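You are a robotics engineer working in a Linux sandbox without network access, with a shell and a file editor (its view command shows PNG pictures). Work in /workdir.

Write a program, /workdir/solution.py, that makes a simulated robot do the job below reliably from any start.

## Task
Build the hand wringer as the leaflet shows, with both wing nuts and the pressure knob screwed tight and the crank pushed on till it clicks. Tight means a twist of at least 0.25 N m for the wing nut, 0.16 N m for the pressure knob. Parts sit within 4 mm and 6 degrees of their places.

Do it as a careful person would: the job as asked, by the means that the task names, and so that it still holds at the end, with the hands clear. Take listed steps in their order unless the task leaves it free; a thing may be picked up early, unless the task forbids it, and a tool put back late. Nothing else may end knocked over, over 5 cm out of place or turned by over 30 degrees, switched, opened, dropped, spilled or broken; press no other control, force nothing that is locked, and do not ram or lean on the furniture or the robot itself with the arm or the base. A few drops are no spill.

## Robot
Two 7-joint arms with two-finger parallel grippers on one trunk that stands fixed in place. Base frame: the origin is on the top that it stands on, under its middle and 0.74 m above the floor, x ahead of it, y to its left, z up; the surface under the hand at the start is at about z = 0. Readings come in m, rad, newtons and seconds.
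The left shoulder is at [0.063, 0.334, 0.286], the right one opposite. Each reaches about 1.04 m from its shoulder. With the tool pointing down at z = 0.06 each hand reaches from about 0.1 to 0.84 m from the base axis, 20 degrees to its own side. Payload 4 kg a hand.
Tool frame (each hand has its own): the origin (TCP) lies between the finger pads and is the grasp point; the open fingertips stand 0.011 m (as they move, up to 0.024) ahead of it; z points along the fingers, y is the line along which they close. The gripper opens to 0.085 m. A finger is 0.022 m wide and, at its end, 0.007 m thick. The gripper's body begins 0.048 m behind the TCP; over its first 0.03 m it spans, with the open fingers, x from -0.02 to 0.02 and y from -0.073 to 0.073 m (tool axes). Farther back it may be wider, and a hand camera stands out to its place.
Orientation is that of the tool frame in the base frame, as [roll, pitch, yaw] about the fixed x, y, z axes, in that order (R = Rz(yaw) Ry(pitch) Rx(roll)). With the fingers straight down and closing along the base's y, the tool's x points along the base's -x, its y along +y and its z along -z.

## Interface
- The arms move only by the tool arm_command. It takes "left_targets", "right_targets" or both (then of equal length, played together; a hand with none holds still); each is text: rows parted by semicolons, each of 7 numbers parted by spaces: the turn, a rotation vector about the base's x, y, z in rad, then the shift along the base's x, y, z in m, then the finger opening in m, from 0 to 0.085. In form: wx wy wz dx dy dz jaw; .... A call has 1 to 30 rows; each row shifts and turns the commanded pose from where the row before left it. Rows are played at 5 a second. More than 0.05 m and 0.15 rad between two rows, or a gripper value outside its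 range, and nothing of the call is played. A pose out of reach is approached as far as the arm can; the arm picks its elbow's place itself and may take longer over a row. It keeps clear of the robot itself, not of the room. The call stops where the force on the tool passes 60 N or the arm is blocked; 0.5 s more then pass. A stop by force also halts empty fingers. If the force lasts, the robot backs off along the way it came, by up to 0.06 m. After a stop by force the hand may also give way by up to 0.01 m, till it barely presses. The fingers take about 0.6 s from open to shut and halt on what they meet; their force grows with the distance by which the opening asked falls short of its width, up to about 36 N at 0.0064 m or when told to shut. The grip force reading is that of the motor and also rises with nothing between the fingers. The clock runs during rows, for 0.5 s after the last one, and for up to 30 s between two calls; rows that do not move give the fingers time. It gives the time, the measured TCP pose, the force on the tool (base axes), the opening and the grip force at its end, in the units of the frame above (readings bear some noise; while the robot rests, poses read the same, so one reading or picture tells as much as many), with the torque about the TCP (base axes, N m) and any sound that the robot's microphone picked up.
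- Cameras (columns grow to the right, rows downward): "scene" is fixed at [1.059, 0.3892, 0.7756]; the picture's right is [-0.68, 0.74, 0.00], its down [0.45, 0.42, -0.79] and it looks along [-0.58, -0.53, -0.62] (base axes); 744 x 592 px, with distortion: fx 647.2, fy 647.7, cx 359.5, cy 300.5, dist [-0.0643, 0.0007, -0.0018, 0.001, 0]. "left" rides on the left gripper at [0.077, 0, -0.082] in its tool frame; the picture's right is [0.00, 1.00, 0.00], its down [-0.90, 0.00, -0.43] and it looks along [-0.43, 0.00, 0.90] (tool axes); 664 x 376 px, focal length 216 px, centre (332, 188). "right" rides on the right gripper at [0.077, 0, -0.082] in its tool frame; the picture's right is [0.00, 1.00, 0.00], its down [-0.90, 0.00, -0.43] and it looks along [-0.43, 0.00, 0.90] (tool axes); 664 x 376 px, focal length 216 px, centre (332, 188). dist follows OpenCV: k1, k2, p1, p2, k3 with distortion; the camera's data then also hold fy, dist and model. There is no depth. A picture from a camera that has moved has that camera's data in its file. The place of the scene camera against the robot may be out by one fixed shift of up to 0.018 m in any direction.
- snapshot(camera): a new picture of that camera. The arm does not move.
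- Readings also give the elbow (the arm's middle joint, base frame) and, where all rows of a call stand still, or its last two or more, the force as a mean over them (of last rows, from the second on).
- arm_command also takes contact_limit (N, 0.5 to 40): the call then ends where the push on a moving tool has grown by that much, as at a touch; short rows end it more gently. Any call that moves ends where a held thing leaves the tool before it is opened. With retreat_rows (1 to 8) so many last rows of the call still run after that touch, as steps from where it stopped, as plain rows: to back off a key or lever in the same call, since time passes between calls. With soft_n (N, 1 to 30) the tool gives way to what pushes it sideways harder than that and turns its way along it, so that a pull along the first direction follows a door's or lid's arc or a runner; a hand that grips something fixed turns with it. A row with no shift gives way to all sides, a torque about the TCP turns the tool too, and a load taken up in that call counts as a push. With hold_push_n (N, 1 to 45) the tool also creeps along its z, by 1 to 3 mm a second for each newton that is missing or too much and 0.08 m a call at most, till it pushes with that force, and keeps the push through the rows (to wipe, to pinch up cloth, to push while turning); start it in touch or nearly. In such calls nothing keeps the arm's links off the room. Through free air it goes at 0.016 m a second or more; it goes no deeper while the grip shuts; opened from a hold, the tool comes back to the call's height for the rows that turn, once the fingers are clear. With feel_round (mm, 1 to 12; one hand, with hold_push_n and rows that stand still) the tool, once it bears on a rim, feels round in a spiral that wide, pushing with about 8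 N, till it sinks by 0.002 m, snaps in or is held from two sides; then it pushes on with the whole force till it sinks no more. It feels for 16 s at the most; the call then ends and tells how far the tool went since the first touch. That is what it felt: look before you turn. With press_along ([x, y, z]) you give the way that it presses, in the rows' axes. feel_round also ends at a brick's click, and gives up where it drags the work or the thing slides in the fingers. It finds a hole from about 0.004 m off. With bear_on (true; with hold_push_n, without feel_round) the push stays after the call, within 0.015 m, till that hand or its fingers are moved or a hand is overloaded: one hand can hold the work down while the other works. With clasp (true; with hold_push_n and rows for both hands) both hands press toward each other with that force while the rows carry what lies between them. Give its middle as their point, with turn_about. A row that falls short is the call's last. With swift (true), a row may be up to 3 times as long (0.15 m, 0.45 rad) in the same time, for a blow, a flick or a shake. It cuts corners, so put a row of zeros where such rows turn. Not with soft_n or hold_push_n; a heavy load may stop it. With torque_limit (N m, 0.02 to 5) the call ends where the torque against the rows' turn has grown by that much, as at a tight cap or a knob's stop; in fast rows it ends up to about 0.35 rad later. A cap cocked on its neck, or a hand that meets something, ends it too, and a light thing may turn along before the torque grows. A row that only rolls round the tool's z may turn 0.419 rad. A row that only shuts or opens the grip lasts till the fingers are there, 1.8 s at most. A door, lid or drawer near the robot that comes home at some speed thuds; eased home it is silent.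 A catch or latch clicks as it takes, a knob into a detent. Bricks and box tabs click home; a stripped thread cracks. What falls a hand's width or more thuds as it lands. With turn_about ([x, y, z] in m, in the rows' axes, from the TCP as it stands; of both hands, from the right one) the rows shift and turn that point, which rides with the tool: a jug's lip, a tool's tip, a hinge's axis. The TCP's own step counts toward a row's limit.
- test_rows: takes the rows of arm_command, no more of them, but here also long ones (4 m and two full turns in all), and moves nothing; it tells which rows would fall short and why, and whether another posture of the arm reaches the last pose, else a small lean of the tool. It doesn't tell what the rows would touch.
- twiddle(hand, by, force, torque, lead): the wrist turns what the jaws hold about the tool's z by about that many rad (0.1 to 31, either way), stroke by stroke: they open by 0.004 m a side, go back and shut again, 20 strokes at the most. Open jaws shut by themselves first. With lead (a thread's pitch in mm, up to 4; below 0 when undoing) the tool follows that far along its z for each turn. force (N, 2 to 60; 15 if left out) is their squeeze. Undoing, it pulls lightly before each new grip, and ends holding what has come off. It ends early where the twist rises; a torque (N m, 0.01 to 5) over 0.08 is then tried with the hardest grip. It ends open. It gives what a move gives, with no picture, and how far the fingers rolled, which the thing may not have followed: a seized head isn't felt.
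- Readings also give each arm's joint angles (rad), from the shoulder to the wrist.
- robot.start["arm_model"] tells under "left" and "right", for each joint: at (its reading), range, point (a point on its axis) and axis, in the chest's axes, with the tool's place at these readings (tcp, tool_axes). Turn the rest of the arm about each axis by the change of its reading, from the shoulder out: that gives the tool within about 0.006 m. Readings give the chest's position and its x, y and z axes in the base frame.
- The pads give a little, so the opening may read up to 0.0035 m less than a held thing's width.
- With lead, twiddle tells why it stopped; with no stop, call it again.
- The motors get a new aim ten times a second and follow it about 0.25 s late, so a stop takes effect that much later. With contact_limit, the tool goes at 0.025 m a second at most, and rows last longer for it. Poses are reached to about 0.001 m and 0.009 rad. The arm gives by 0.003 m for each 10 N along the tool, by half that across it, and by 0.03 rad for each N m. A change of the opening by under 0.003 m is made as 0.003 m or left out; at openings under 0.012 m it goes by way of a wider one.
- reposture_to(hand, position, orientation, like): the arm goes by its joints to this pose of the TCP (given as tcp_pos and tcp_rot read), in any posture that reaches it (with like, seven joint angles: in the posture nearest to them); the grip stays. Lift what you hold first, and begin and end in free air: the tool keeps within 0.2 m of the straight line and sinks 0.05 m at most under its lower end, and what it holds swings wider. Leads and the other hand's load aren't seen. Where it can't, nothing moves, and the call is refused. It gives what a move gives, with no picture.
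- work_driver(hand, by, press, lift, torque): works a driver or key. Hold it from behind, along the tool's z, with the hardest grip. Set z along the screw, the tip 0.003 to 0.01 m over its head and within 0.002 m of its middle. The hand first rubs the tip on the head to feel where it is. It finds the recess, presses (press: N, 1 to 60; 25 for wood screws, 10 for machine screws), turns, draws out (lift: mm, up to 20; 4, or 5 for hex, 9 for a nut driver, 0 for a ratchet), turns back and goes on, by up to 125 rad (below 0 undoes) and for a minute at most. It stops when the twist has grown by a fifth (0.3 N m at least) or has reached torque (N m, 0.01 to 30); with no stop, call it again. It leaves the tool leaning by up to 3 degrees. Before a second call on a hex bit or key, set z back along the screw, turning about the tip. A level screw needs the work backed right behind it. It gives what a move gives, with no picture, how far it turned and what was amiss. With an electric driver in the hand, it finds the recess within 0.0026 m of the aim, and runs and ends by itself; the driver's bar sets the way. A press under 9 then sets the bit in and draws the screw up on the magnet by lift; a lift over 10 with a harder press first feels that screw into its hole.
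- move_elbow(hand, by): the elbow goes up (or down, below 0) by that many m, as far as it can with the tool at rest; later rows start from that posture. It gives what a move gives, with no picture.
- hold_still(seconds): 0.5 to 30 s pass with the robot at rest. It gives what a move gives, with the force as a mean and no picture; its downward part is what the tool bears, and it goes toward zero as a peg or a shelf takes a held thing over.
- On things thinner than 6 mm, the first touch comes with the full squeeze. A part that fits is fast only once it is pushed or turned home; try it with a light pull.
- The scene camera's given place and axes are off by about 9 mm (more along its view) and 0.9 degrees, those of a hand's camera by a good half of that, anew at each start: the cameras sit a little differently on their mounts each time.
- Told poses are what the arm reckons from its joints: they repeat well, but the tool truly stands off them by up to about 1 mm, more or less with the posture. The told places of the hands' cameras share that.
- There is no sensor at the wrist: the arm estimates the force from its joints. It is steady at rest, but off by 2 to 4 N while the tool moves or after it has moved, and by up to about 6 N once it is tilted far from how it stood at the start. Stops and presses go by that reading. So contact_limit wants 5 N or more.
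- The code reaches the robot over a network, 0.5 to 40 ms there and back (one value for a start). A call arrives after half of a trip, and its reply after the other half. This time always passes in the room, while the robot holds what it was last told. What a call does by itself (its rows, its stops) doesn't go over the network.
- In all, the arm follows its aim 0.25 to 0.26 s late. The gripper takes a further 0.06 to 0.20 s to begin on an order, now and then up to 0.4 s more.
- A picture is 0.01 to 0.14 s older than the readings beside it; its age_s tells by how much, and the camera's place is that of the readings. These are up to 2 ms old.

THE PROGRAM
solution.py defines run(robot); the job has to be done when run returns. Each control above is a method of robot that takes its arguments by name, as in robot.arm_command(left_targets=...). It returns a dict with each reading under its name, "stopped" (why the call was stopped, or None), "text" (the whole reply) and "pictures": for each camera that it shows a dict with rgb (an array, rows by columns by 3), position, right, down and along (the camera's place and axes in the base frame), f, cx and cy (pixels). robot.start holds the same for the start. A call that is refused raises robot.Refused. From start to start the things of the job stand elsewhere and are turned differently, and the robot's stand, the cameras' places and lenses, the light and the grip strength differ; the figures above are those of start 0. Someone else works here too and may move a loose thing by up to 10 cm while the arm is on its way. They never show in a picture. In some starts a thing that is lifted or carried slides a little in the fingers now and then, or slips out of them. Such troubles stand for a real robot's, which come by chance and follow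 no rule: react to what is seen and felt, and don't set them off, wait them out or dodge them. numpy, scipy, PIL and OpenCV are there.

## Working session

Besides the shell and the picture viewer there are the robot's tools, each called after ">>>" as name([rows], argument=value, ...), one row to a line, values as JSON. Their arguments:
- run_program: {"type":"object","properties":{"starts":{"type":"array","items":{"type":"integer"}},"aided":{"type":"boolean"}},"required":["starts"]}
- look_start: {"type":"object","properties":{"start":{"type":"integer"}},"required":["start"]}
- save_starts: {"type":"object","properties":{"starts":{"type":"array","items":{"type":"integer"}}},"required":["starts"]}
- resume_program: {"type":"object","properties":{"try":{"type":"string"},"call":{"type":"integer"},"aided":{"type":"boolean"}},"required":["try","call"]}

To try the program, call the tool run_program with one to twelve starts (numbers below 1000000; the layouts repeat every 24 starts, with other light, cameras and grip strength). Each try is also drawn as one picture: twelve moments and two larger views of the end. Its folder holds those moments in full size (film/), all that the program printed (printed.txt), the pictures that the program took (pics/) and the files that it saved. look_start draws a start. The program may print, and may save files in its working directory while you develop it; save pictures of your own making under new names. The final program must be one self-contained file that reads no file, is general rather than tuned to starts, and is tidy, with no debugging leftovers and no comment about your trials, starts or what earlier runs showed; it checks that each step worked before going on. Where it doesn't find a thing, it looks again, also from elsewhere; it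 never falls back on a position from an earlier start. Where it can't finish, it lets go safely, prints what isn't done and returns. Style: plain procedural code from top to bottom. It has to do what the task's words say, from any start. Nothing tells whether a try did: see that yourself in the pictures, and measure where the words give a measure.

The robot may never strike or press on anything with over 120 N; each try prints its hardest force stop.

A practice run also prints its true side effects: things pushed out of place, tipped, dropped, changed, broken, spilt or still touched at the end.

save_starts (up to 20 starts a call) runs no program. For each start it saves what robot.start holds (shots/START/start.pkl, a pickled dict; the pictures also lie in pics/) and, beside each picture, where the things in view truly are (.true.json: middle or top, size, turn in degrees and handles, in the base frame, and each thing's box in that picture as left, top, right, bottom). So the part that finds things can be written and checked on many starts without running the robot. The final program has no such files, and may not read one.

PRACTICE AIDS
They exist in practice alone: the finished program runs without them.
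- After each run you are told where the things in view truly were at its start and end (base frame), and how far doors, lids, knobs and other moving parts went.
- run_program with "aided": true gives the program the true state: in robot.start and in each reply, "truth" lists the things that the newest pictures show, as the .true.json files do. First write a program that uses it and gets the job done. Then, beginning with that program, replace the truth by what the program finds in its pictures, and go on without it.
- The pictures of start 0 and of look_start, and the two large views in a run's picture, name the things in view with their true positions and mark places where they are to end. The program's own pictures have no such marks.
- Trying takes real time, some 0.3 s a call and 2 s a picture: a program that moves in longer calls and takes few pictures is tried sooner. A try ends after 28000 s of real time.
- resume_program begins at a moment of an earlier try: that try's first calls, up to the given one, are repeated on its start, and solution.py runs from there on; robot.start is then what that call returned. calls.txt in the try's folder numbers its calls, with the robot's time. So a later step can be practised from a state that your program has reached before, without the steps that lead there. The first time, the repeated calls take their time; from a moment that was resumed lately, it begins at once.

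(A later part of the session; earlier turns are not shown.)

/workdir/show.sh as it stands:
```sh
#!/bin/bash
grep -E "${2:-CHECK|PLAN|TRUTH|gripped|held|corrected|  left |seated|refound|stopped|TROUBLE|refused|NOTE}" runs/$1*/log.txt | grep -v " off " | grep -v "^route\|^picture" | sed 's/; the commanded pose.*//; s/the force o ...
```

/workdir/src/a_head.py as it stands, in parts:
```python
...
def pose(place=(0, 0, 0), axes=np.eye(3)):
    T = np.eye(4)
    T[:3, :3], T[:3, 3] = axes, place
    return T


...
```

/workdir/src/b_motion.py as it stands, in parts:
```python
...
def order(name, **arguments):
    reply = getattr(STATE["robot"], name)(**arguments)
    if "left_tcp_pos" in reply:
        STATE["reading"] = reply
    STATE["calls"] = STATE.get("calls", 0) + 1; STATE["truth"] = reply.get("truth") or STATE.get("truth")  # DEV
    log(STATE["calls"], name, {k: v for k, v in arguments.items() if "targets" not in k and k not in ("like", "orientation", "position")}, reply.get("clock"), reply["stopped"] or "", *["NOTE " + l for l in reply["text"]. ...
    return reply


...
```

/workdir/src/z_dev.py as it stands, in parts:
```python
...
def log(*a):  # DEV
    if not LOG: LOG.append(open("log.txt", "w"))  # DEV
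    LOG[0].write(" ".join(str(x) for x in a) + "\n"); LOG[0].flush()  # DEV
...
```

```bash
cd /workdir; ./show.sh 017
```

```text
CHECKPOINT 12 calls 535 clock 1047.7 cpu 1
PLAN wing nut [('right', 0.5, 0.0), ('right', 0.5, 0.0)] [ 0.  0. -1.] [ 0.     0.    27.393]
536 reposture_to {'hand': 'left'} 1051.0  NOTE hardest press of base, trunk or arm so far: 67 N NOTE stops so far: 5
537 reposture_to {'hand': 'left'} 1054.4  NOTE hardest press of base, trunk or arm so far: 67 N NOTE stops so far: 5
538 reposture_to {'hand': 'right'} 1057.4  NOTE hardest press of base, trunk or arm so far: 67 N NOTE stops so far: 5
539 reposture_to {'hand': 'right'} 1060.2  NOTE hardest press of base, trunk or arm so far: 67 N NOTE stops so far: 5
540 arm_command {} 1061.5  NOTE hardest press of base, trunk or arm so far: 67 N NOTE stops so far: 5
542 arm_command {} 1062.3  NOTE hardest press of base, trunk or arm so far: 67 N NOTE stops so far: 5
543 reposture_to {'hand': 'right'} 1066.8  NOTE hardest press of base, trunk or arm so far: 67 N NOTE stops so far: 5
refound wing nut 2.51 moved [ 0.505  0.283 -1.55 ] 0.5 low -1.2
  TRUTH 101 est-true [ 0.347 -0.034 -1.578] yaw 93.1 93.0 tilt 0 true in frame [171.852 141.391  11.365]
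545 arm_command {} 1068.4  NOTE hardest press of base, trunk or arm so far: 67 N NOTE stops so far: 5
546 arm_command {'contact_limit': 14} 1070.3  NOTE hardest press of base, trunk or arm so far: 67 N NOTE stops so far: 5
547 arm_command {} 1071.4  NOTE hardest press of base, trunk or arm so far: 67 N NOTE stops so far: 5
  gripped wing nut 17.9 of 18.0 36.2
548 arm_command {} 1072.5  NOTE hardest press of base, trunk or arm so far: 67 N NOTE stops so far: 5
549 arm_command {} 1073.7  NOTE hardest press of base, trunk or arm so far: 67 N NOTE stops so far: 5
550 reposture_to {'hand': 'right'} 1079.9  NOTE hardest press of base, trunk or arm so far: 67 N NOTE stops so far: 5
551 reposture_to {'hand': 'right'} 1086.0  NOTE hardest press of base, trunk or arm so far: 67 N NOTE stops so far: 5
552 arm_command {} 1086.9  NOTE hardest press of base, trunk or arm so far: 67 N NOTE stops so far: 5
553 reposture_to {'hand': 'left'} 1089.9  NOTE hardest press of base, trunk or arm so far: 67 N NOTE stops so far: 5
554 reposture_to {'hand': 'left'} 1092.1  NOTE hardest press of base, trunk or arm so far: 67 N NOTE stops so far: 5
  held wing nut slid [0.362 0.036 0.371] 0.1 0.52
  TRUTH 103 est-true [ 0.478 -0.758 -1.231] yaw -38.5 -28.0 tilt 0 true in frame [-18.998 111.953 214.589]
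557 arm_command {} 1093.5  NOTE hardest press of base, trunk or arm so far: 67 N NOTE stops so far: 5
  corrected [-0.281  0.465 -1.327] 0.09
558 arm_command {'contact_limit': 12} 1095.1 stopped in row 3 (right hand): FORCE
  left 7.1 slack 0.0105
559 reposture_to {'hand': 'left'} 1097.9  NOTE hardest press of base, trunk or arm so far: 67 N NOTE stops so far: 5
560 reposture_to {'hand': 'left'} 1100.0  NOTE hardest press of base, trunk or arm so far: 67 N NOTE stops so far: 5
561 arm_command {'torque_limit': 0.42} 1106.1  NOTE hardest press of base, trunk or arm so far: 67 N NOTE stops so far: 5
NOTE wind q7 1.56 twist 0.18 w 16.8 z 211.2 [ 0.8 -2.5  5. ]
562 arm_command {} 1107.6  NOTE hardest press of base, trunk or arm so far: 67 N NOTE stops so far: 5
563 arm_command {} 1111.9  NOTE hardest press of base, trunk or arm so far: 67 N NOTE stops so far: 5
564 arm_command {} 1112.6  NOTE hardest press of base, trunk or arm so far: 67 N NOTE stops so far: 5
565 arm_command {} 1113.7  NOTE hardest press of base, trunk or arm so far: 67 N NOTE stops so far: 5
566 arm_command {'torque_limit': 0.42} 1119.8  NOTE hardest press of base, trunk or arm so far: 67 N NOTE stops so far: 5
NOTE wind q7 1.54 twist -0.07 w 16.8 z 211.2 [ 0.3 -0.7  5.4]
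567 arm_command {} 1121.3  NOTE hardest press of base, trunk or arm so far: 67 N NOTE stops so far: 5
568 arm_command {} 1125.6  NOTE hardest press of base, trunk or arm so far: 67 N NOTE stops so far: 5
569 arm_command {} 1126.3  NOTE hardest press of base, trunk or arm so far: 67 N NOTE stops so far: 5
570 arm_command {} 1127.4  NOTE hardest press of base, trunk or arm so far: 67 N NOTE stops so far: 5
571 arm_command {'torque_limit': 0.42} 1136.3  NOTE hardest press of base, trunk or arm so far: 67 N NOTE stops so far: 5
NOTE wind q7 1.55 twist 0.14 w 16.8 z 210.0 [-0.7 -0.5  5.1]
572 arm_command {} 1137.8  NOTE hardest press of base, trunk or arm so far: 67 N NOTE stops so far: 5
573 arm_command {} 1142.3  NOTE hardest press of base, trunk or arm so far: 67 N NOTE stops so far: 5
574 arm_command {} 1143.1  NOTE hardest press of base, trunk or arm so far: 67 N NOTE stops so far: 5
575 arm_command {} 1144.2  NOTE hardest press of base, trunk or arm so far: 67 N NOTE stops so far: 5
576 arm_command {'torque_limit': 0.42} 1149.9  NOTE hardest press of base, trunk or arm so far: 67 N NOTE stops so far: 5
NOTE wind q7 1.54 twist 0.02 w 16.3 z 210.1 [-2.2  0.7  4.2]
577 arm_command {} 1151.4  NOTE hardest press of base, trunk or arm so far: 67 N NOTE stops so far: 5
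578 arm_command {} 1155.7  NOTE hardest press of base, trunk or arm so far: 67 N NOTE stops so far: 5
579 arm_command {} 1156.4  NOTE hardest press of base, trunk or arm so far: 67 N NOTE stops so far: 5
580 arm_command {} 1158.0  NOTE hardest press of base, trunk or arm so far: 67 N NOTE stops so far: 5
581 arm_command {'torque_limit': 0.42} 1163.7  NOTE hardest press of base, trunk or arm so far: 67 N NOTE stops so far: 5
NOTE wind q7 1.54 twist 0.12 w 16.8 z 208.7 [ 0.5 -1.2  4.2]
582 arm_command {} 1165.2  NOTE hardest press of base, trunk or arm so far: 67 N NOTE stops so far: 5
583 arm_command {} 1169.5  NOTE hardest press of base, trunk or arm so far: 67 N NOTE stops so far: 5
584 arm_command {} 1170.2  NOTE hardest press of base, trunk or arm so far: 67 N NOTE stops so far: 5
585 arm_command {} 1171.3  NOTE hardest press of base, trunk or arm so far: 67 N NOTE stops so far: 5
586 arm_command {'torque_limit': 0.42} 1177.8  NOTE hardest press of base, trunk or arm so far: 67 N NOTE stops so far: 5
NOTE wind q7 1.56 twist 0.10 w 16.8 z 208.5 [-0.7 -0.3  4.8]
587 arm_command {} 1179.3  NOTE hardest press of base, trunk or arm so far: 67 N NOTE stops so far: 5
588 arm_command {} 1183.8  NOTE hardest press of base, trunk or arm so far: 67 N NOTE stops so far: 5
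589 arm_command {} 1184.5  NOTE hardest press of base, trunk or arm so far: 67 N NOTE stops so far: 5
590 arm_command {} 1185.5  NOTE hardest press of base, trunk or arm so far: 67 N NOTE stops so far: 5
591 arm_command {'torque_limit': 0.42} 1191.2  NOTE hardest press of base, trunk or arm so far: 67 N NOTE stops so far: 5
NOTE wind q7 1.55 twist 0.03 w 16.8 z 208.5 [-0.2  0.2  5.5]
592 arm_command {} 1192.6  NOTE hardest press of base, trunk or arm so far: 67 N NOTE stops so far: 5
593 arm_command {} 1196.9  NOTE hardest press of base, trunk or arm so far: 67 N NOTE stops so far: 5
594 arm_command {} 1197.6  NOTE hardest press of base, trunk or arm so far: 67 N NOTE stops so far: 5
595 arm_command {} 1198.7  NOTE hardest press of base, trunk or arm so far: 67 N NOTE stops so far: 5
596 arm_command {'torque_limit': 0.42} 1206.0  NOTE hardest press of base, trunk or arm so far: 67 N NOTE stops so far: 5
NOTE wind q7 1.54 twist 0.04 w 16.8 z 207.0 [ 0.7 -0.4  4.4]
597 arm_command {} 1207.5  NOTE hardest press of base, trunk or arm so far: 67 N NOTE stops so far: 5
598 arm_command {} 1211.9  NOTE hardest press of base, trunk or arm so far: 67 N NOTE stops so far: 5
599 arm_command {} 1212.6  NOTE hardest press of base, trunk or arm so far: 67 N NOTE stops so far: 5
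600 arm_command {} 1213.7  NOTE hardest press of base, trunk or arm so far: 67 N NOTE stops so far: 5
601 arm_command {'torque_limit': 0.42} 1220.6  NOTE hardest press of base, trunk or arm so far: 67 N NOTE stops so far: 5
NOTE wind q7 1.51 twist -0.05 w 16.8 z 206.6 [1.3 2.3 6.4]
602 arm_command {} 1222.1  NOTE hardest press of base, trunk or arm so far: 67 N NOTE stops so far: 5
603 arm_command {} 1226.4  NOTE hardest press of base, trunk or arm so far: 67 N NOTE stops so far: 5
604 arm_command {} 1227.1  NOTE hardest press of base, trunk or arm so far: 67 N NOTE stops so far: 5
605 arm_command {} 1228.2  NOTE hardest press of base, trunk or arm so far: 67 N NOTE stops so far: 5
606 arm_command {'torque_limit': 0.42} 1234.3  NOTE hardest press of base, trunk or arm so far: 67 N NOTE stops so far: 5
NOTE wind q7 1.53 twist -0.04 w 16.8 z 207.0 [-0.7 -1.1  4.2]
607 arm_command {} 1235.7  NOTE hardest press of base, trunk or arm so far: 67 N NOTE stops so far: 5
608 arm_command {} 1240.2  NOTE hardest press of base, trunk or arm so far: 67 N NOTE stops so far: 5
609 arm_command {} 1240.9  NOTE hardest press of base, trunk or arm so far: 67 N NOTE stops so far: 5
610 arm_command {} 1242.0  NOTE hardest press of base, trunk or arm so far: 67 N NOTE stops so far: 5
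611 arm_command {'torque_limit': 0.42} 1248.5  NOTE hardest press of base, trunk or arm so far: 67 N NOTE stops so far: 5
NOTE wind q7 1.52 twist 0.02 w 16.8 z 206.6 [-0.3 -0.7  6.1]
612 arm_command {} 1249.8  NOTE hardest press of base, trunk or arm so far: 67 N NOTE stops so far: 5
613 arm_command {} 1254.1  NOTE hardest press of base, trunk or arm so far: 67 N NOTE stops so far: 5
614 arm_command {} 1254.8  NOTE hardest press of base, trunk or arm so far: 67 N NOTE stops so far: 5
615 arm_command {} 1255.9  NOTE hardest press of base, trunk or arm so far: 67 N NOTE stops so far: 5
616 arm_command {'torque_limit': 0.42} 1263.2 stopped in row 26 (right hand): the torque grew by the amount asked
NOTE wind q7 1.52 twist 0.14 w 16.8 z 206.6 [ 1.5  1.3 -0.6]
617 arm_command {} 1264.3  NOTE hardest press of base, trunk or arm so far: 67 N NOTE stops so far: 5
618 arm_command {} 1268.6  NOTE hardest press of base, trunk or arm so far: 67 N NOTE stops so far: 5
619 arm_command {} 1269.4  NOTE hardest press of base, trunk or arm so far: 67 N NOTE stops so far: 5
620 arm_command {} 1270.5  NOTE hardest press of base, trunk or arm so far: 67 N NOTE stops so far: 5
621 arm_command {'torque_limit': 0.42} 1272.1 stopped in row 4 (right hand): the torque grew by the amount asked
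NOTE wind q7 -1.28 twist 0.10 w 17.3 z 206.8 [ 0.2 -1.1  0.6]
622 arm_command {} 1273.0  NOTE hardest press of base, trunk or arm so far: 67 N NOTE stops so far: 5
NOTE wind q7 -1.21 twist 0.59 w 17.3 z 206.7 [ 0.9 -2.7  0.9]
623 arm_command {} 1274.1  NOTE hardest press of base, trunk or arm so far: 67 N NOTE stops so far: 5
624 arm_command {} 1275.6  NOTE hardest press of base, trunk or arm so far: 67 N NOTE stops so far: 5
625 reposture_to {'hand': 'left'} 1278.5  NOTE hardest press of base, trunk or arm so far: 67 N NOTE stops so far: 5
626 reposture_to {'hand': 'left'} 1280.6  NOTE hardest press of base, trunk or arm so far: 67 N NOTE stops so far: 5
  TRUTH 105 est-true [-0.088 -0.023 -0.473] yaw 0.0 -46.0 tilt 0 true in frame [-19.02  111.915 190.589]
  seated wing nut [-0.09  -0.127  0.316] 0.2 0.47
CHECKPOINT 13 calls 628 clock 1280.6 cpu 5
PLAN pressure knob [('right', 0.0, 0.0), ('right', 0.0, 0.0)] [-1.  0. -0.] [18.338  0.    42.   ]
629 reposture_to {'hand': 'left'} 1291.0  NOTE hardest press of base, trunk or arm so far: 67 N NOTE stops so far: 5
630 reposture_to {'hand': 'left'} 1293.2  NOTE hardest press of base, trunk or arm so far: 67 N NOTE stops so far: 5
631 reposture_to {'hand': 'right'} 1295.2  NOTE hardest press of base, trunk or arm so far: 67 N NOTE stops so far: 5
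632 arm_command {} 1296.1  NOTE hardest press of base, trunk or arm so far: 67 N NOTE stops so far: 5
634 arm_command {} 1296.8  NOTE hardest press of base, trunk or arm so far: 67 N NOTE stops so far: 5
635 reposture_to {'hand': 'right'} 1302.3  NOTE hardest press of base, trunk or arm so far: 67 N NOTE stops so far: 5
refound pressure knob 1.83 moved [-0.213  0.311 -1.166] 1.2 low -1.0
  TRUTH 107 est-true [-0.34   0.676 -1.11 ] yaw 23.9 14.0 tilt 90 true in frame [144.725  36.435  17.556]
637 arm_command {} 1304.2  NOTE hardest press of base, trunk or arm so far: 67 N NOTE stops so far: 5
638 arm_command {'contact_limit': 14} 1306.1  NOTE hardest press of base, trunk or arm so far: 67 N NOTE stops so far: 5
639 arm_command {} 1307.2  NOTE hardest press of base, trunk or arm so far: 67 N NOTE stops so far: 5
  gripped pressure knob 34.0 of 34.0 35.6
640 arm_command {} 1308.3  NOTE hardest press of base, trunk or arm so far: 67 N NOTE stops so far: 5
641 arm_command {} 1309.3  NOTE hardest press of base, trunk or arm so far: 67 N NOTE stops so far: 5
642 reposture_to {'hand': 'right'} 1313.2  NOTE hardest press of base, trunk or arm so far: 67 N NOTE stops so far: 5
643 reposture_to {'hand': 'right'} 1317.3  NOTE hardest press of base, trunk or arm so far: 67 N NOTE stops so far: 5
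644 arm_command {} 1318.2  NOTE hardest press of base, trunk or arm so far: 67 N NOTE stops so far: 5
645 arm_command {'contact_limit': 12} 1320.4  NOTE hardest press of base, trunk or arm so far: 67 N NOTE stops so far: 5
  left -0.4 slack 0.003
646 arm_command {} 1321.3  NOTE hardest press of base, trunk or arm so far: 67 N NOTE stops so far: 5
647 arm_command {} 1322.6  NOTE hardest press of base, trunk or arm so far: 67 N NOTE stops so far: 5
PLAN pressure knob [('right', 1.3, 0.0), ('right', 1.3, 0.0)] [-0.707  0.    -0.707] [12.967  0.    54.967]
648 reposture_to {'hand': 'right'} 1331.6  NOTE hardest press of base, trunk or arm so far: 67 N NOTE stops so far: 5
649 reposture_to {'hand': 'right'} 1336.7  NOTE hardest press of base, trunk or arm so far: 67 N NOTE stops so far: 5
650 reposture_to {'hand': 'right'} 1341.7  NOTE hardest press of base, trunk or arm so far: 67 N NOTE stops so far: 5
652 arm_command {} 1342.4  NOTE hardest press of base, trunk or arm so far: 67 N NOTE stops so far: 5
653 reposture_to {'hand': 'right'} 1345.7  NOTE hardest press of base, trunk or arm so far: 67 N NOTE stops so far: 5
654 reposture_to {'hand': 'right'} 1348.9  NOTE hardest press of base, trunk or arm so far: 67 N NOTE stops so far: 5
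655 arm_command {} 1349.8  NOTE hardest press of base, trunk or arm so far: 67 N NOTE stops so far: 5
refound pressure knob 1.70 moved [ 0.718 -0.917 -0.032] 179.9 low -0.7
  TRUTH 109 est-true [ 0.183 -0.253 -0.752] yaw 38.7 -45.0 tilt 90 true in frame [ 200.551 -100.636   17.721]
657 arm_command {} 1351.8  NOTE hardest press of base, trunk or arm so far: 67 N NOTE stops so far: 5
658 arm_command {'contact_limit': 14} 1353.7  NOTE hardest press of base, trunk or arm so far: 67 N NOTE stops so far: 5
659 arm_command {} 1354.8  NOTE hardest press of base, trunk or arm so far: 67 N NOTE stops so far: 5
  gripped pressure knob 33.6 of 34.0 35.7
660 arm_command {} 1355.9  NOTE hardest press of base, trunk or arm so far: 67 N NOTE stops so far: 5
661 arm_command {} 1356.9  NOTE hardest press of base, trunk or arm so far: 67 N NOTE stops so far: 5
662 reposture_to {'hand': 'right'} 1361.8  NOTE hardest press of base, trunk or arm so far: 67 N NOTE stops so far: 5
663 reposture_to {'hand': 'right'} 1366.7  NOTE hardest press of base, trunk or arm so far: 67 N NOTE stops so far: 5
< truncated lines 155-222 >
...hand': 'right'} 1601.0  NOTE hardest press of base, trunk or arm so far: 67 N NOTE stops so far: 5
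745 reposture_to {'hand': 'right'} 1607.2  NOTE hardest press of base, trunk or arm so far: 67 N NOTE stops so far: 5
746 reposture_to {'hand': 'right'} 1611.3  NOTE hardest press of base, trunk or arm so far: 67 N NOTE stops so far: 5
747 arm_command {} 1612.0  NOTE hardest press of base, trunk or arm so far: 67 N NOTE stops so far: 5
748 reposture_to {'hand': 'left'} 1617.6  NOTE hardest press of base, trunk or arm so far: 67 N NOTE stops so far: 5
749 reposture_to {'hand': 'left'} 1623.0  NOTE hardest press of base, trunk or arm so far: 67 N NOTE stops so far: 5
751 reposture_to {'hand': 'left'} 1628.0  NOTE hardest press of base, trunk or arm so far: 67 N NOTE stops so far: 5
753 reposture_to {'hand': 'left'} 1634.6  NOTE hardest press of base, trunk or arm so far: 67 N NOTE stops so far: 5
755 reposture_to {'hand': 'left'} 1639.6  NOTE hardest press of base, trunk or arm so far: 67 N NOTE stops so far: 5
TROUBLE the pressure knob wasn't found again
757 reposture_to {'hand': 'left'} 1644.5  NOTE hardest press of base, trunk or arm so far: 67 N NOTE stops so far: 5
758 reposture_to {'hand': 'left'} 1647.5  NOTE hardest press of base, trunk or arm so far: 67 N NOTE stops so far: 5
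759 arm_command {} 1648.3  NOTE hardest press of base, trunk or arm so far: 67 N NOTE stops so far: 5
760 reposture_to {'hand': 'right'} 1654.0  NOTE hardest press of base, trunk or arm so far: 67 N NOTE stops so far: 5
761 reposture_to {'hand': 'right'} 1659.6  NOTE hardest press of base, trunk or arm so far: 67 N NOTE stops so far: 5
763 reposture_to {'hand': 'right'} 1664.6  NOTE hardest press of base, trunk or arm so far: 67 N NOTE stops so far: 5
764 reposture_to {'hand': 'right'} 1669.6  NOTE hardest press of base, trunk or arm so far: 67 N NOTE stops so far: 5
766 arm_command {} 1671.5  NOTE hardest press of base, trunk or arm so far: 67 N NOTE stops so far: 5
767 reposture_to {'hand': 'right'} 1676.8  NOTE hardest press of base, trunk or arm so far: 67 N NOTE stops so far: 5
768 reposture_to {'hand': 'right'} 1682.0  NOTE hardest press of base, trunk or arm so far: 67 N NOTE stops so far: 5
770 reposture_to {'hand': 'right'} 1687.5  NOTE hardest press of base, trunk or arm so far: 67 N NOTE stops so far: 5
771 reposture_to {'hand': 'right'} 1692.9  NOTE hardest press of base, trunk or arm so far: 67 N NOTE stops so far: 5
772 reposture_to {'hand': 'right'} 1698.3  NOTE hardest press of base, trunk or arm so far: 67 N NOTE stops so far: 5
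774 reposture_to {'hand': 'right'} 1703.9  NOTE hardest press of base, trunk or arm so far: 67 N NOTE stops so far: 5
776 reposture_to {'hand': 'right'} 1710.4  NOTE hardest press of base, trunk or arm so far: 67 N NOTE stops so far: 5
778 reposture_to {'hand': 'right'} 1716.5  NOTE hardest press of base, trunk or arm so far: 67 N NOTE stops so far: 5
779 reposture_to {'hand': 'right'} 1720.7  NOTE hardest press of base, trunk or arm so far: 67 N NOTE stops so far: 5
780 arm_command {} 1721.4  NOTE hardest press of base, trunk or arm so far: 67 N NOTE stops so far: 5
781 reposture_to {'hand': 'left'} 1726.9  NOTE hardest press of base, trunk or arm so far: 67 N NOTE stops so far: 5
782 reposture_to {'hand': 'left'} 1732.4  NOTE hardest press of base, trunk or arm so far: 67 N NOTE stops so far: 5
784 reposture_to {'hand': 'left'} 1737.4  NOTE hardest press of base, trunk or arm so far: 67 N NOTE stops so far: 5
786 reposture_to {'hand': 'left'} 1743.9  NOTE hardest press of base, trunk or arm so far: 67 N NOTE stops so far: 5
788 reposture_to {'hand': 'left'} 1749.0  NOTE hardest press of base, trunk or arm so far: 67 N NOTE stops so far: 5
TROUBLE the pressure knob wasn't found again
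790 reposture_to {'hand': 'left'} 1753.9  NOTE hardest press of base, trunk or arm so far: 67 N NOTE stops so far: 5
791 reposture_to {'hand': 'left'} 1756.9  NOTE hardest press of base, trunk or arm so far: 67 N NOTE stops so far: 5
792 arm_command {} 1757.6  NOTE hardest press of base, trunk or arm so far: 67 N NOTE stops so far: 5
793 reposture_to {'hand': 'right'} 1763.3  NOTE hardest press of base, trunk or arm so far: 67 N NOTE stops so far: 5
794 reposture_to {'hand': 'right'} 1769.0  NOTE hardest press of base, trunk or arm so far: 67 N NOTE stops so far: 5
796 reposture_to {'hand': 'right'} 1774.0  NOTE hardest press of base, trunk or arm so far: 67 N NOTE stops so far: 5
797 reposture_to {'hand': 'right'} 1779.0  NOTE hardest press of base, trunk or arm so far: 67 N NOTE stops so far: 5
799 arm_command {} 1781.1  NOTE hardest press of base, trunk or arm so far: 67 N NOTE stops so far: 5
800 reposture_to {'hand': 'right'} 1786.4  NOTE hardest press of base, trunk or arm so far: 67 N NOTE stops so far: 5
801 reposture_to {'hand': 'right'} 1791.6  NOTE hardest press of base, trunk or arm so far: 67 N NOTE stops so far: 5
803 reposture_to {'hand': 'right'} 1797.1  NOTE hardest press of base, trunk or arm so far: 67 N NOTE stops so far: 5
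804 reposture_to {'hand': 'right'} 1802.5  NOTE hardest press of base, trunk or arm so far: 67 N NOTE stops so far: 5
805 reposture_to {'hand': 'right'} 1807.9  NOTE hardest press of base, trunk or arm so far: 67 N NOTE stops so far: 5
807 reposture_to {'hand': 'right'} 1811.1  NOTE hardest press of base, trunk or arm so far: 67 N NOTE stops so far: 5
808 reposture_to {'hand': 'right'} 1814.2  NOTE hardest press of base, trunk or arm so far: 67 N NOTE stops so far: 5
810 reposture_to {'hand': 'right'} 1820.7  NOTE hardest press of base, trunk or arm so far: 67 N NOTE stops so far: 5
812 reposture_to {'hand': 'right'} 1826.4  NOTE hardest press of base, trunk or arm so far: 67 N NOTE stops so far: 5
813 reposture_to {'hand': 'right'} 1830.5  NOTE hardest press of base, trunk or arm so far: 67 N NOTE stops so far: 5
814 arm_command {} 1831.2  NOTE hardest press of base, trunk or arm so far: 67 N NOTE stops so far: 5
815 reposture_to {'hand': 'left'} 1836.8  NOTE hardest press of base, trunk or arm so far: 67 N NOTE stops so far: 5
816 reposture_to {'hand': 'left'} 1842.3  NOTE hardest press of base, trunk or arm so far: 67 N NOTE stops so far: 5
818 reposture_to {'hand': 'left'} 1847.3  NOTE hardest press of base, trunk or arm so far: 67 N NOTE stops so far: 5
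820 reposture_to {'hand': 'left'} 1853.8  NOTE hardest press of base, trunk or arm so far: 67 N NOTE stops so far: 5
822 reposture_to {'hand': 'left'} 1858.8  NOTE hardest press of base, trunk or arm so far: 67 N NOTE stops so far: 5
TROUBLE the pressure knob wasn't found again
824 reposture_to {'hand': 'left'} 1864.4  NOTE hardest press of base, trunk or arm so far: 67 N NOTE stops so far: 5
825 reposture_to {'hand': 'left'} 1867.5  NOTE hardest press of base, trunk or arm so far: 67 N NOTE stops so far: 5
826 arm_command {} 1868.2  NOTE hardest press of base, trunk or arm so far: 67 N NOTE stops so far: 5
827 reposture_to {'hand': 'right'} 1873.9  NOTE hardest press of base, trunk or arm so far: 67 N NOTE stops so far: 5
828 reposture_to {'hand': 'right'} 1879.5  NOTE hardest press of base, trunk or arm so far: 67 N NOTE stops so far: 5
830 reposture_to {'hand': 'right'} 1884.6  NOTE hardest press of base, trunk or arm so far: 67 N NOTE stops so far: 5
831 reposture_to {'hand': 'right'} 1889.6  NOTE hardest press of base, trunk or arm so far: 67 N NOTE stops so far: 5
833 arm_command {} 1891.6  NOTE hardest press of base, trunk or arm so far: 67 N NOTE stops so far: 5
834 reposture_to {'hand': 'right'} 1896.9  NOTE hardest press of base, trunk or arm so far: 67 N NOTE stops so far: 5
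835 reposture_to {'hand': 'right'} 1902.1  NOTE hardest press of base, trunk or arm so far: 67 N NOTE stops so far: 5
837 reposture_to {'hand': 'right'} 1907.6  NOTE hardest press of base, trunk or arm so far: 67 N NOTE stops so far: 5
838 reposture_to {'hand': 'right'} 1913.0  NOTE hardest press of base, trunk or arm so far: 67 N NOTE stops so far: 5
839 reposture_to {'hand': 'right'} 1918.5  NOTE hardest press of base, trunk or arm so far: 67 N NOTE stops so far: 5
841 reposture_to {'hand': 'right'} 1921.6  NOTE hardest press of base, trunk or arm so far: 67 N NOTE stops so far: 5
842 reposture_to {'hand': 'right'} 1924.7  NOTE hardest press of base, trunk or arm so far: 67 N NOTE stops so far: 5
844 reposture_to {'hand': 'right'} 1931.2  NOTE hardest press of base, trunk or arm so far: 67 N NOTE stops so far: 5
846 reposture_to {'hand': 'right'} 1937.7  NOTE hardest press of base, trunk or arm so far: 67 N NOTE stops so far: 5
847 reposture_to {'hand': 'right'} 1941.8  NOTE hardest press of base, trunk or arm so far: 67 N NOTE stops so far: 5
848 arm_command {} 1942.5  NOTE hardest press of base, trunk or arm so far: 67 N NOTE stops so far: 5
849 reposture_to {'hand': 'left'} 1948.1  NOTE hardest press of base, trunk or arm so far: 67 N NOTE stops so far: 5
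850 reposture_to {'hand': 'left'} 1953.6  NOTE hardest press of base, trunk or arm so far: 67 N NOTE stops so far: 5
852 reposture_to {'hand': 'left'} 1958.6  NOTE hardest press of base, trunk or arm so far: 67 N NOTE stops so far: 5
854 reposture_to {'hand': 'left'} 1965.1  NOTE hardest press of base, trunk or arm so far: 67 N NOTE stops so far: 5
856 reposture_to {'hand': 'left'} 1970.2  NOTE hardest press of base, trunk or arm so far: 67 N NOTE stops so far: 5
TROUBLE the pressure knob wasn't found again
858 reposture_to {'hand': 'left'} 1975.1  NOTE hardest press of base, trunk or arm so far: 67 N NOTE stops so far: 5
859 reposture_to {'hand': 'left'} 1978.1  NOTE hardest press of base, trunk or arm so far: 67 N NOTE stops so far: 5
860 arm_command {} 1978.8  NOTE hardest press of base, trunk or arm so far: 67 N NOTE stops so far: 5
861 reposture_to {'hand': 'right'} 1984.6  NOTE hardest press of base, trunk or arm so far: 67 N NOTE stops so far: 5
862 reposture_to {'hand': 'right'} 1990.2  NOTE hardest press of base, trunk or arm so far: 67 N NOTE stops so far: 5
864 reposture_to {'hand': 'right'} 1995.2  NOTE hardest press of base, trunk or arm so far: 67 N NOTE stops so far: 5
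865 reposture_to {'hand': 'right'} 2000.2  NOTE hardest press of base, trunk or arm so far: 67 N NOTE stops so far: 5
867 arm_command {} 2002.4  NOTE hardest press of base, trunk or arm so far: 67 N NOTE stops so far: 5
868 reposture_to {'hand': 'right'} 2007.7  NOTE hardest press of base, trunk or arm so far: 67 N NOTE stops so far: 5
869 reposture_to {'hand': 'right'} 2012.9  NOTE hardest press of base, trunk or arm so far: 67 N NOTE stops so far: 5
871 reposture_to {'hand': 'right'} 2018.4  NOTE hardest press of base, trunk or arm so far: 67 N NOTE stops so far: 5
872 reposture_to {'hand': 'right'} 2023.8  NOTE hardest press of base, trunk or arm so far: 67 N NOTE stops so far: 5
873 reposture_to {'hand': 'right'} 2029.3  NOTE hardest press of base, trunk or arm so far: 67 N NOTE stops so far: 5
875 reposture_to {'hand': 'right'} 2032.5  NOTE hardest press of base, trunk or arm so far: 67 N NOTE stops so far: 5
876 reposture_to {'hand': 'right'} 2035.5  NOTE hardest press of base, trunk or arm so far: 67 N NOTE stops so far: 5
878 reposture_to {'hand': 'right'} 2042.1  NOTE hardest press of base, trunk or arm so far: 67 N NOTE stops so far: 5
880 reposture_to {'hand': 'right'} 2048.7  NOTE hardest press of base, trunk or arm so far: 67 N NOTE stops so far: 5
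881 reposture_to {'hand': 'right'} 2052.8  NOTE hardest press of base, trunk or arm so far: 67 N NOTE stops so far: 5
882 arm_command {} 2053.5  NOTE hardest press of base, trunk or arm so far: 67 N NOTE stops so far: 5
883 reposture_to {'hand': 'left'} 2059.1  NOTE hardest press of base, trunk or arm so far: 67 N NOTE stops so far: 5
884 reposture_to {'hand': 'left'} 2064.5  NOTE hardest press of base, trunk or arm so far: 67 N NOTE stops so far: 5
886 reposture_to {'hand': 'left'} 2069.5  NOTE hardest press of base, trunk or arm so far: 67 N NOTE stops so far: 5
888 reposture_to {'hand': 'left'} 2076.1  NOTE hardest press of base, trunk or arm so far: 67 N NOTE stops so far: 5
890 reposture_to {'hand': 'left'} 2081.1  NOTE hardest press of base, trunk or arm so far: 67 N NOTE stops so far: 5
TROUBLE the pressure knob wasn't found again
892 reposture_to {'hand': 'left'} 2086.9  NOTE hardest press of base, trunk or arm so far: 67 N NOTE stops so far: 5
893 reposture_to {'hand': 'left'} 2089.9  NOTE hardest press of base, trunk or arm so far: 67 N NOTE stops so far: 5
894 arm_command {} 2090.7  NOTE hardest press of base, trunk or arm so far: 67 N NOTE stops so far: 5
895 reposture_to {'hand': 'right'} 2096.4  NOTE hardest press of base, trunk or arm so far: 67 N NOTE stops so far: 5
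896 reposture_to {'hand': 'right'} 2102.0  NOTE hardest press of base, trunk or arm so far: 67 N NOTE stops so far: 5
898 reposture_to {'hand': 'right'} 2107.1  NOTE hardest press of base, trunk or arm so far: 67 N NOTE stops so far: 5
899 reposture_to {'hand': 'right'} 2112.1  NOTE hardest press of base, trunk or arm so far: 67 N NOTE stops so far: 5
901 arm_command {} 2114.2  NOTE hardest press of base, trunk or arm so far: 67 N NOTE stops so far: 5
902 reposture_to {'hand': 'right'} 2119.5  NOTE hardest press of base, trunk or arm so far: 67 N NOTE stops so far: 5
903 reposture_to {'hand': 'right'} 2124.8  NOTE hardest press of base, trunk or arm so far: 67 N NOTE stops so far: 5
905 reposture_to {'hand': 'right'} 2130.2  NOTE hardest press of base, trunk or arm so far: 67 N NOTE stops so far: 5
906 reposture_to {'hand': 'right'} 2135.7  NOTE hardest press of base, trunk or arm so far: 67 N NOTE stops so far: 5
907 reposture_to {'hand': 'right'} 2141.1  NOTE hardest press of base, trunk or arm so far: 67 N NOTE stops so far: 5
909 reposture_to {'hand': 'right'} 2146.7  NOTE hardest press of base, trunk or arm so far: 67 N NOTE stops so far: 5
911 reposture_to {'hand': 'right'} 2153.2  NOTE hardest press of base, trunk or arm so far: 67 N NOTE stops so far: 5
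913 reposture_to {'hand': 'right'} 2159.6  NOTE hardest press of base, trunk or arm so far: 67 N NOTE stops so far: 5
914 reposture_to {'hand': 'right'} 2163.7  NOTE hardest press of base, trunk or arm so far: 67 N NOTE stops so far: 5
915 arm_command {} 2164.4  NOTE hardest press of base, trunk or arm so far: 67 N NOTE stops so far: 5
916 reposture_to {'hand': 'left'} 2169.9  NOTE hardest press of base, trunk or arm so far: 67 N NOTE stops so far: 5
917 reposture_to {'hand': 'left'} 2175.4  NOTE hardest press of base, trunk or arm so far: 67 N NOTE stops so far: 5
919 reposture_to {'hand': 'left'} 2180.4  NOTE hardest press of base, trunk or arm so far: 67 N NOTE stops so far: 5
921 reposture_to {'hand': 'left'} 2187.0  NOTE hardest press of base, trunk or arm so far: 67 N NOTE stops so far: 5
923 reposture_to {'hand': 'left'} 2192.0  NOTE hardest press of base, trunk or arm so far: 67 N NOTE stops so far: 5
TROUBLE the pressure knob wasn't found again
```

```bash
cd /workdir && cat > show.sh <<'EOF'
#!/bin/bash
cat runs/$1*/log.txt | sed -E 's/ NOTE (hardest press|stops so far)[^N]*N?//g; s/ NOTE stops so far.*//' | grep -E "${2:-CHECK|PLAN|TRUTH|gripped|held|corrected|  left |seated|refound|stopped|TROUBLE|refused|NOTE}" | grep -v " off " | grep -v "^route\|^picture" | sed 's/; the commanded pose.*//; s/the force on the tool changed by as much as was asked/FORCE/' | cut -c1-170 | tail -n +${3:-1} | head -${4:-70}
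EOF
sed -i 's/"left joints", "stopped"))/"left joints", "stopped", "stops so far", "hardest press"))/' src/b_motion.py
./show.sh 017 "" 36 22; ls runs/017_start0/F*
```

```text
refound pressure knob 1.70 moved [ 0.718 -0.917 -0.032] 179.9 low -0.7
  TRUTH 109 est-true [ 0.183 -0.253 -0.752] yaw 38.7 -45.0 tilt 90 true in frame [ 200.551 -100.636   17.721]
  gripped pressure knob 33.6 of 34.0 35.7
  held pressure knob slid [-0.193  0.117 -0.462] 0.0 0.54
  TRUTH 111 est-true [-0.479  0.337  0.471] yaw 88.7 95.0 tilt 0 true in frame [236.896 133.4    69.318]
  corrected [ 0.029 -0.138 -1.622] 0.13
  left 0.2 slack 0.003
  TRUTH 113 est-true [-0.35   0.15  -0.042] yaw 88.8 95.0 tilt 0 true in frame [236.863 132.346  35.32 ]
  seated pressure knob [-0.528 -0.267 -0.562] 0.1 0.64
CHECKPOINT 13 calls 677 clock 1388.0 cpu 20
PLAN pressure knob [('right', 0.0, 0.0), ('right', 0.0, 0.0)] [ 0.  0. -1.] [ 0.     0.    56.338]
TROUBLE the pressure knob wasn't found again
TROUBLE the pressure knob wasn't found again
TROUBLE the pressure knob wasn't found again
TROUBLE the pressure knob wasn't found again
TROUBLE the pressure knob wasn't found again
TROUBLE the pressure knob wasn't found again
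TROUBLE the pressure knob wasn't found again
runs/017_start0/F101.png
runs/017_start0/F103.png
runs/017_start0/F105.png
runs/017_start0/F107.png
runs/017_start0/F109.png
runs/017_start0/F111.png
runs/017_start0/F113.png
```

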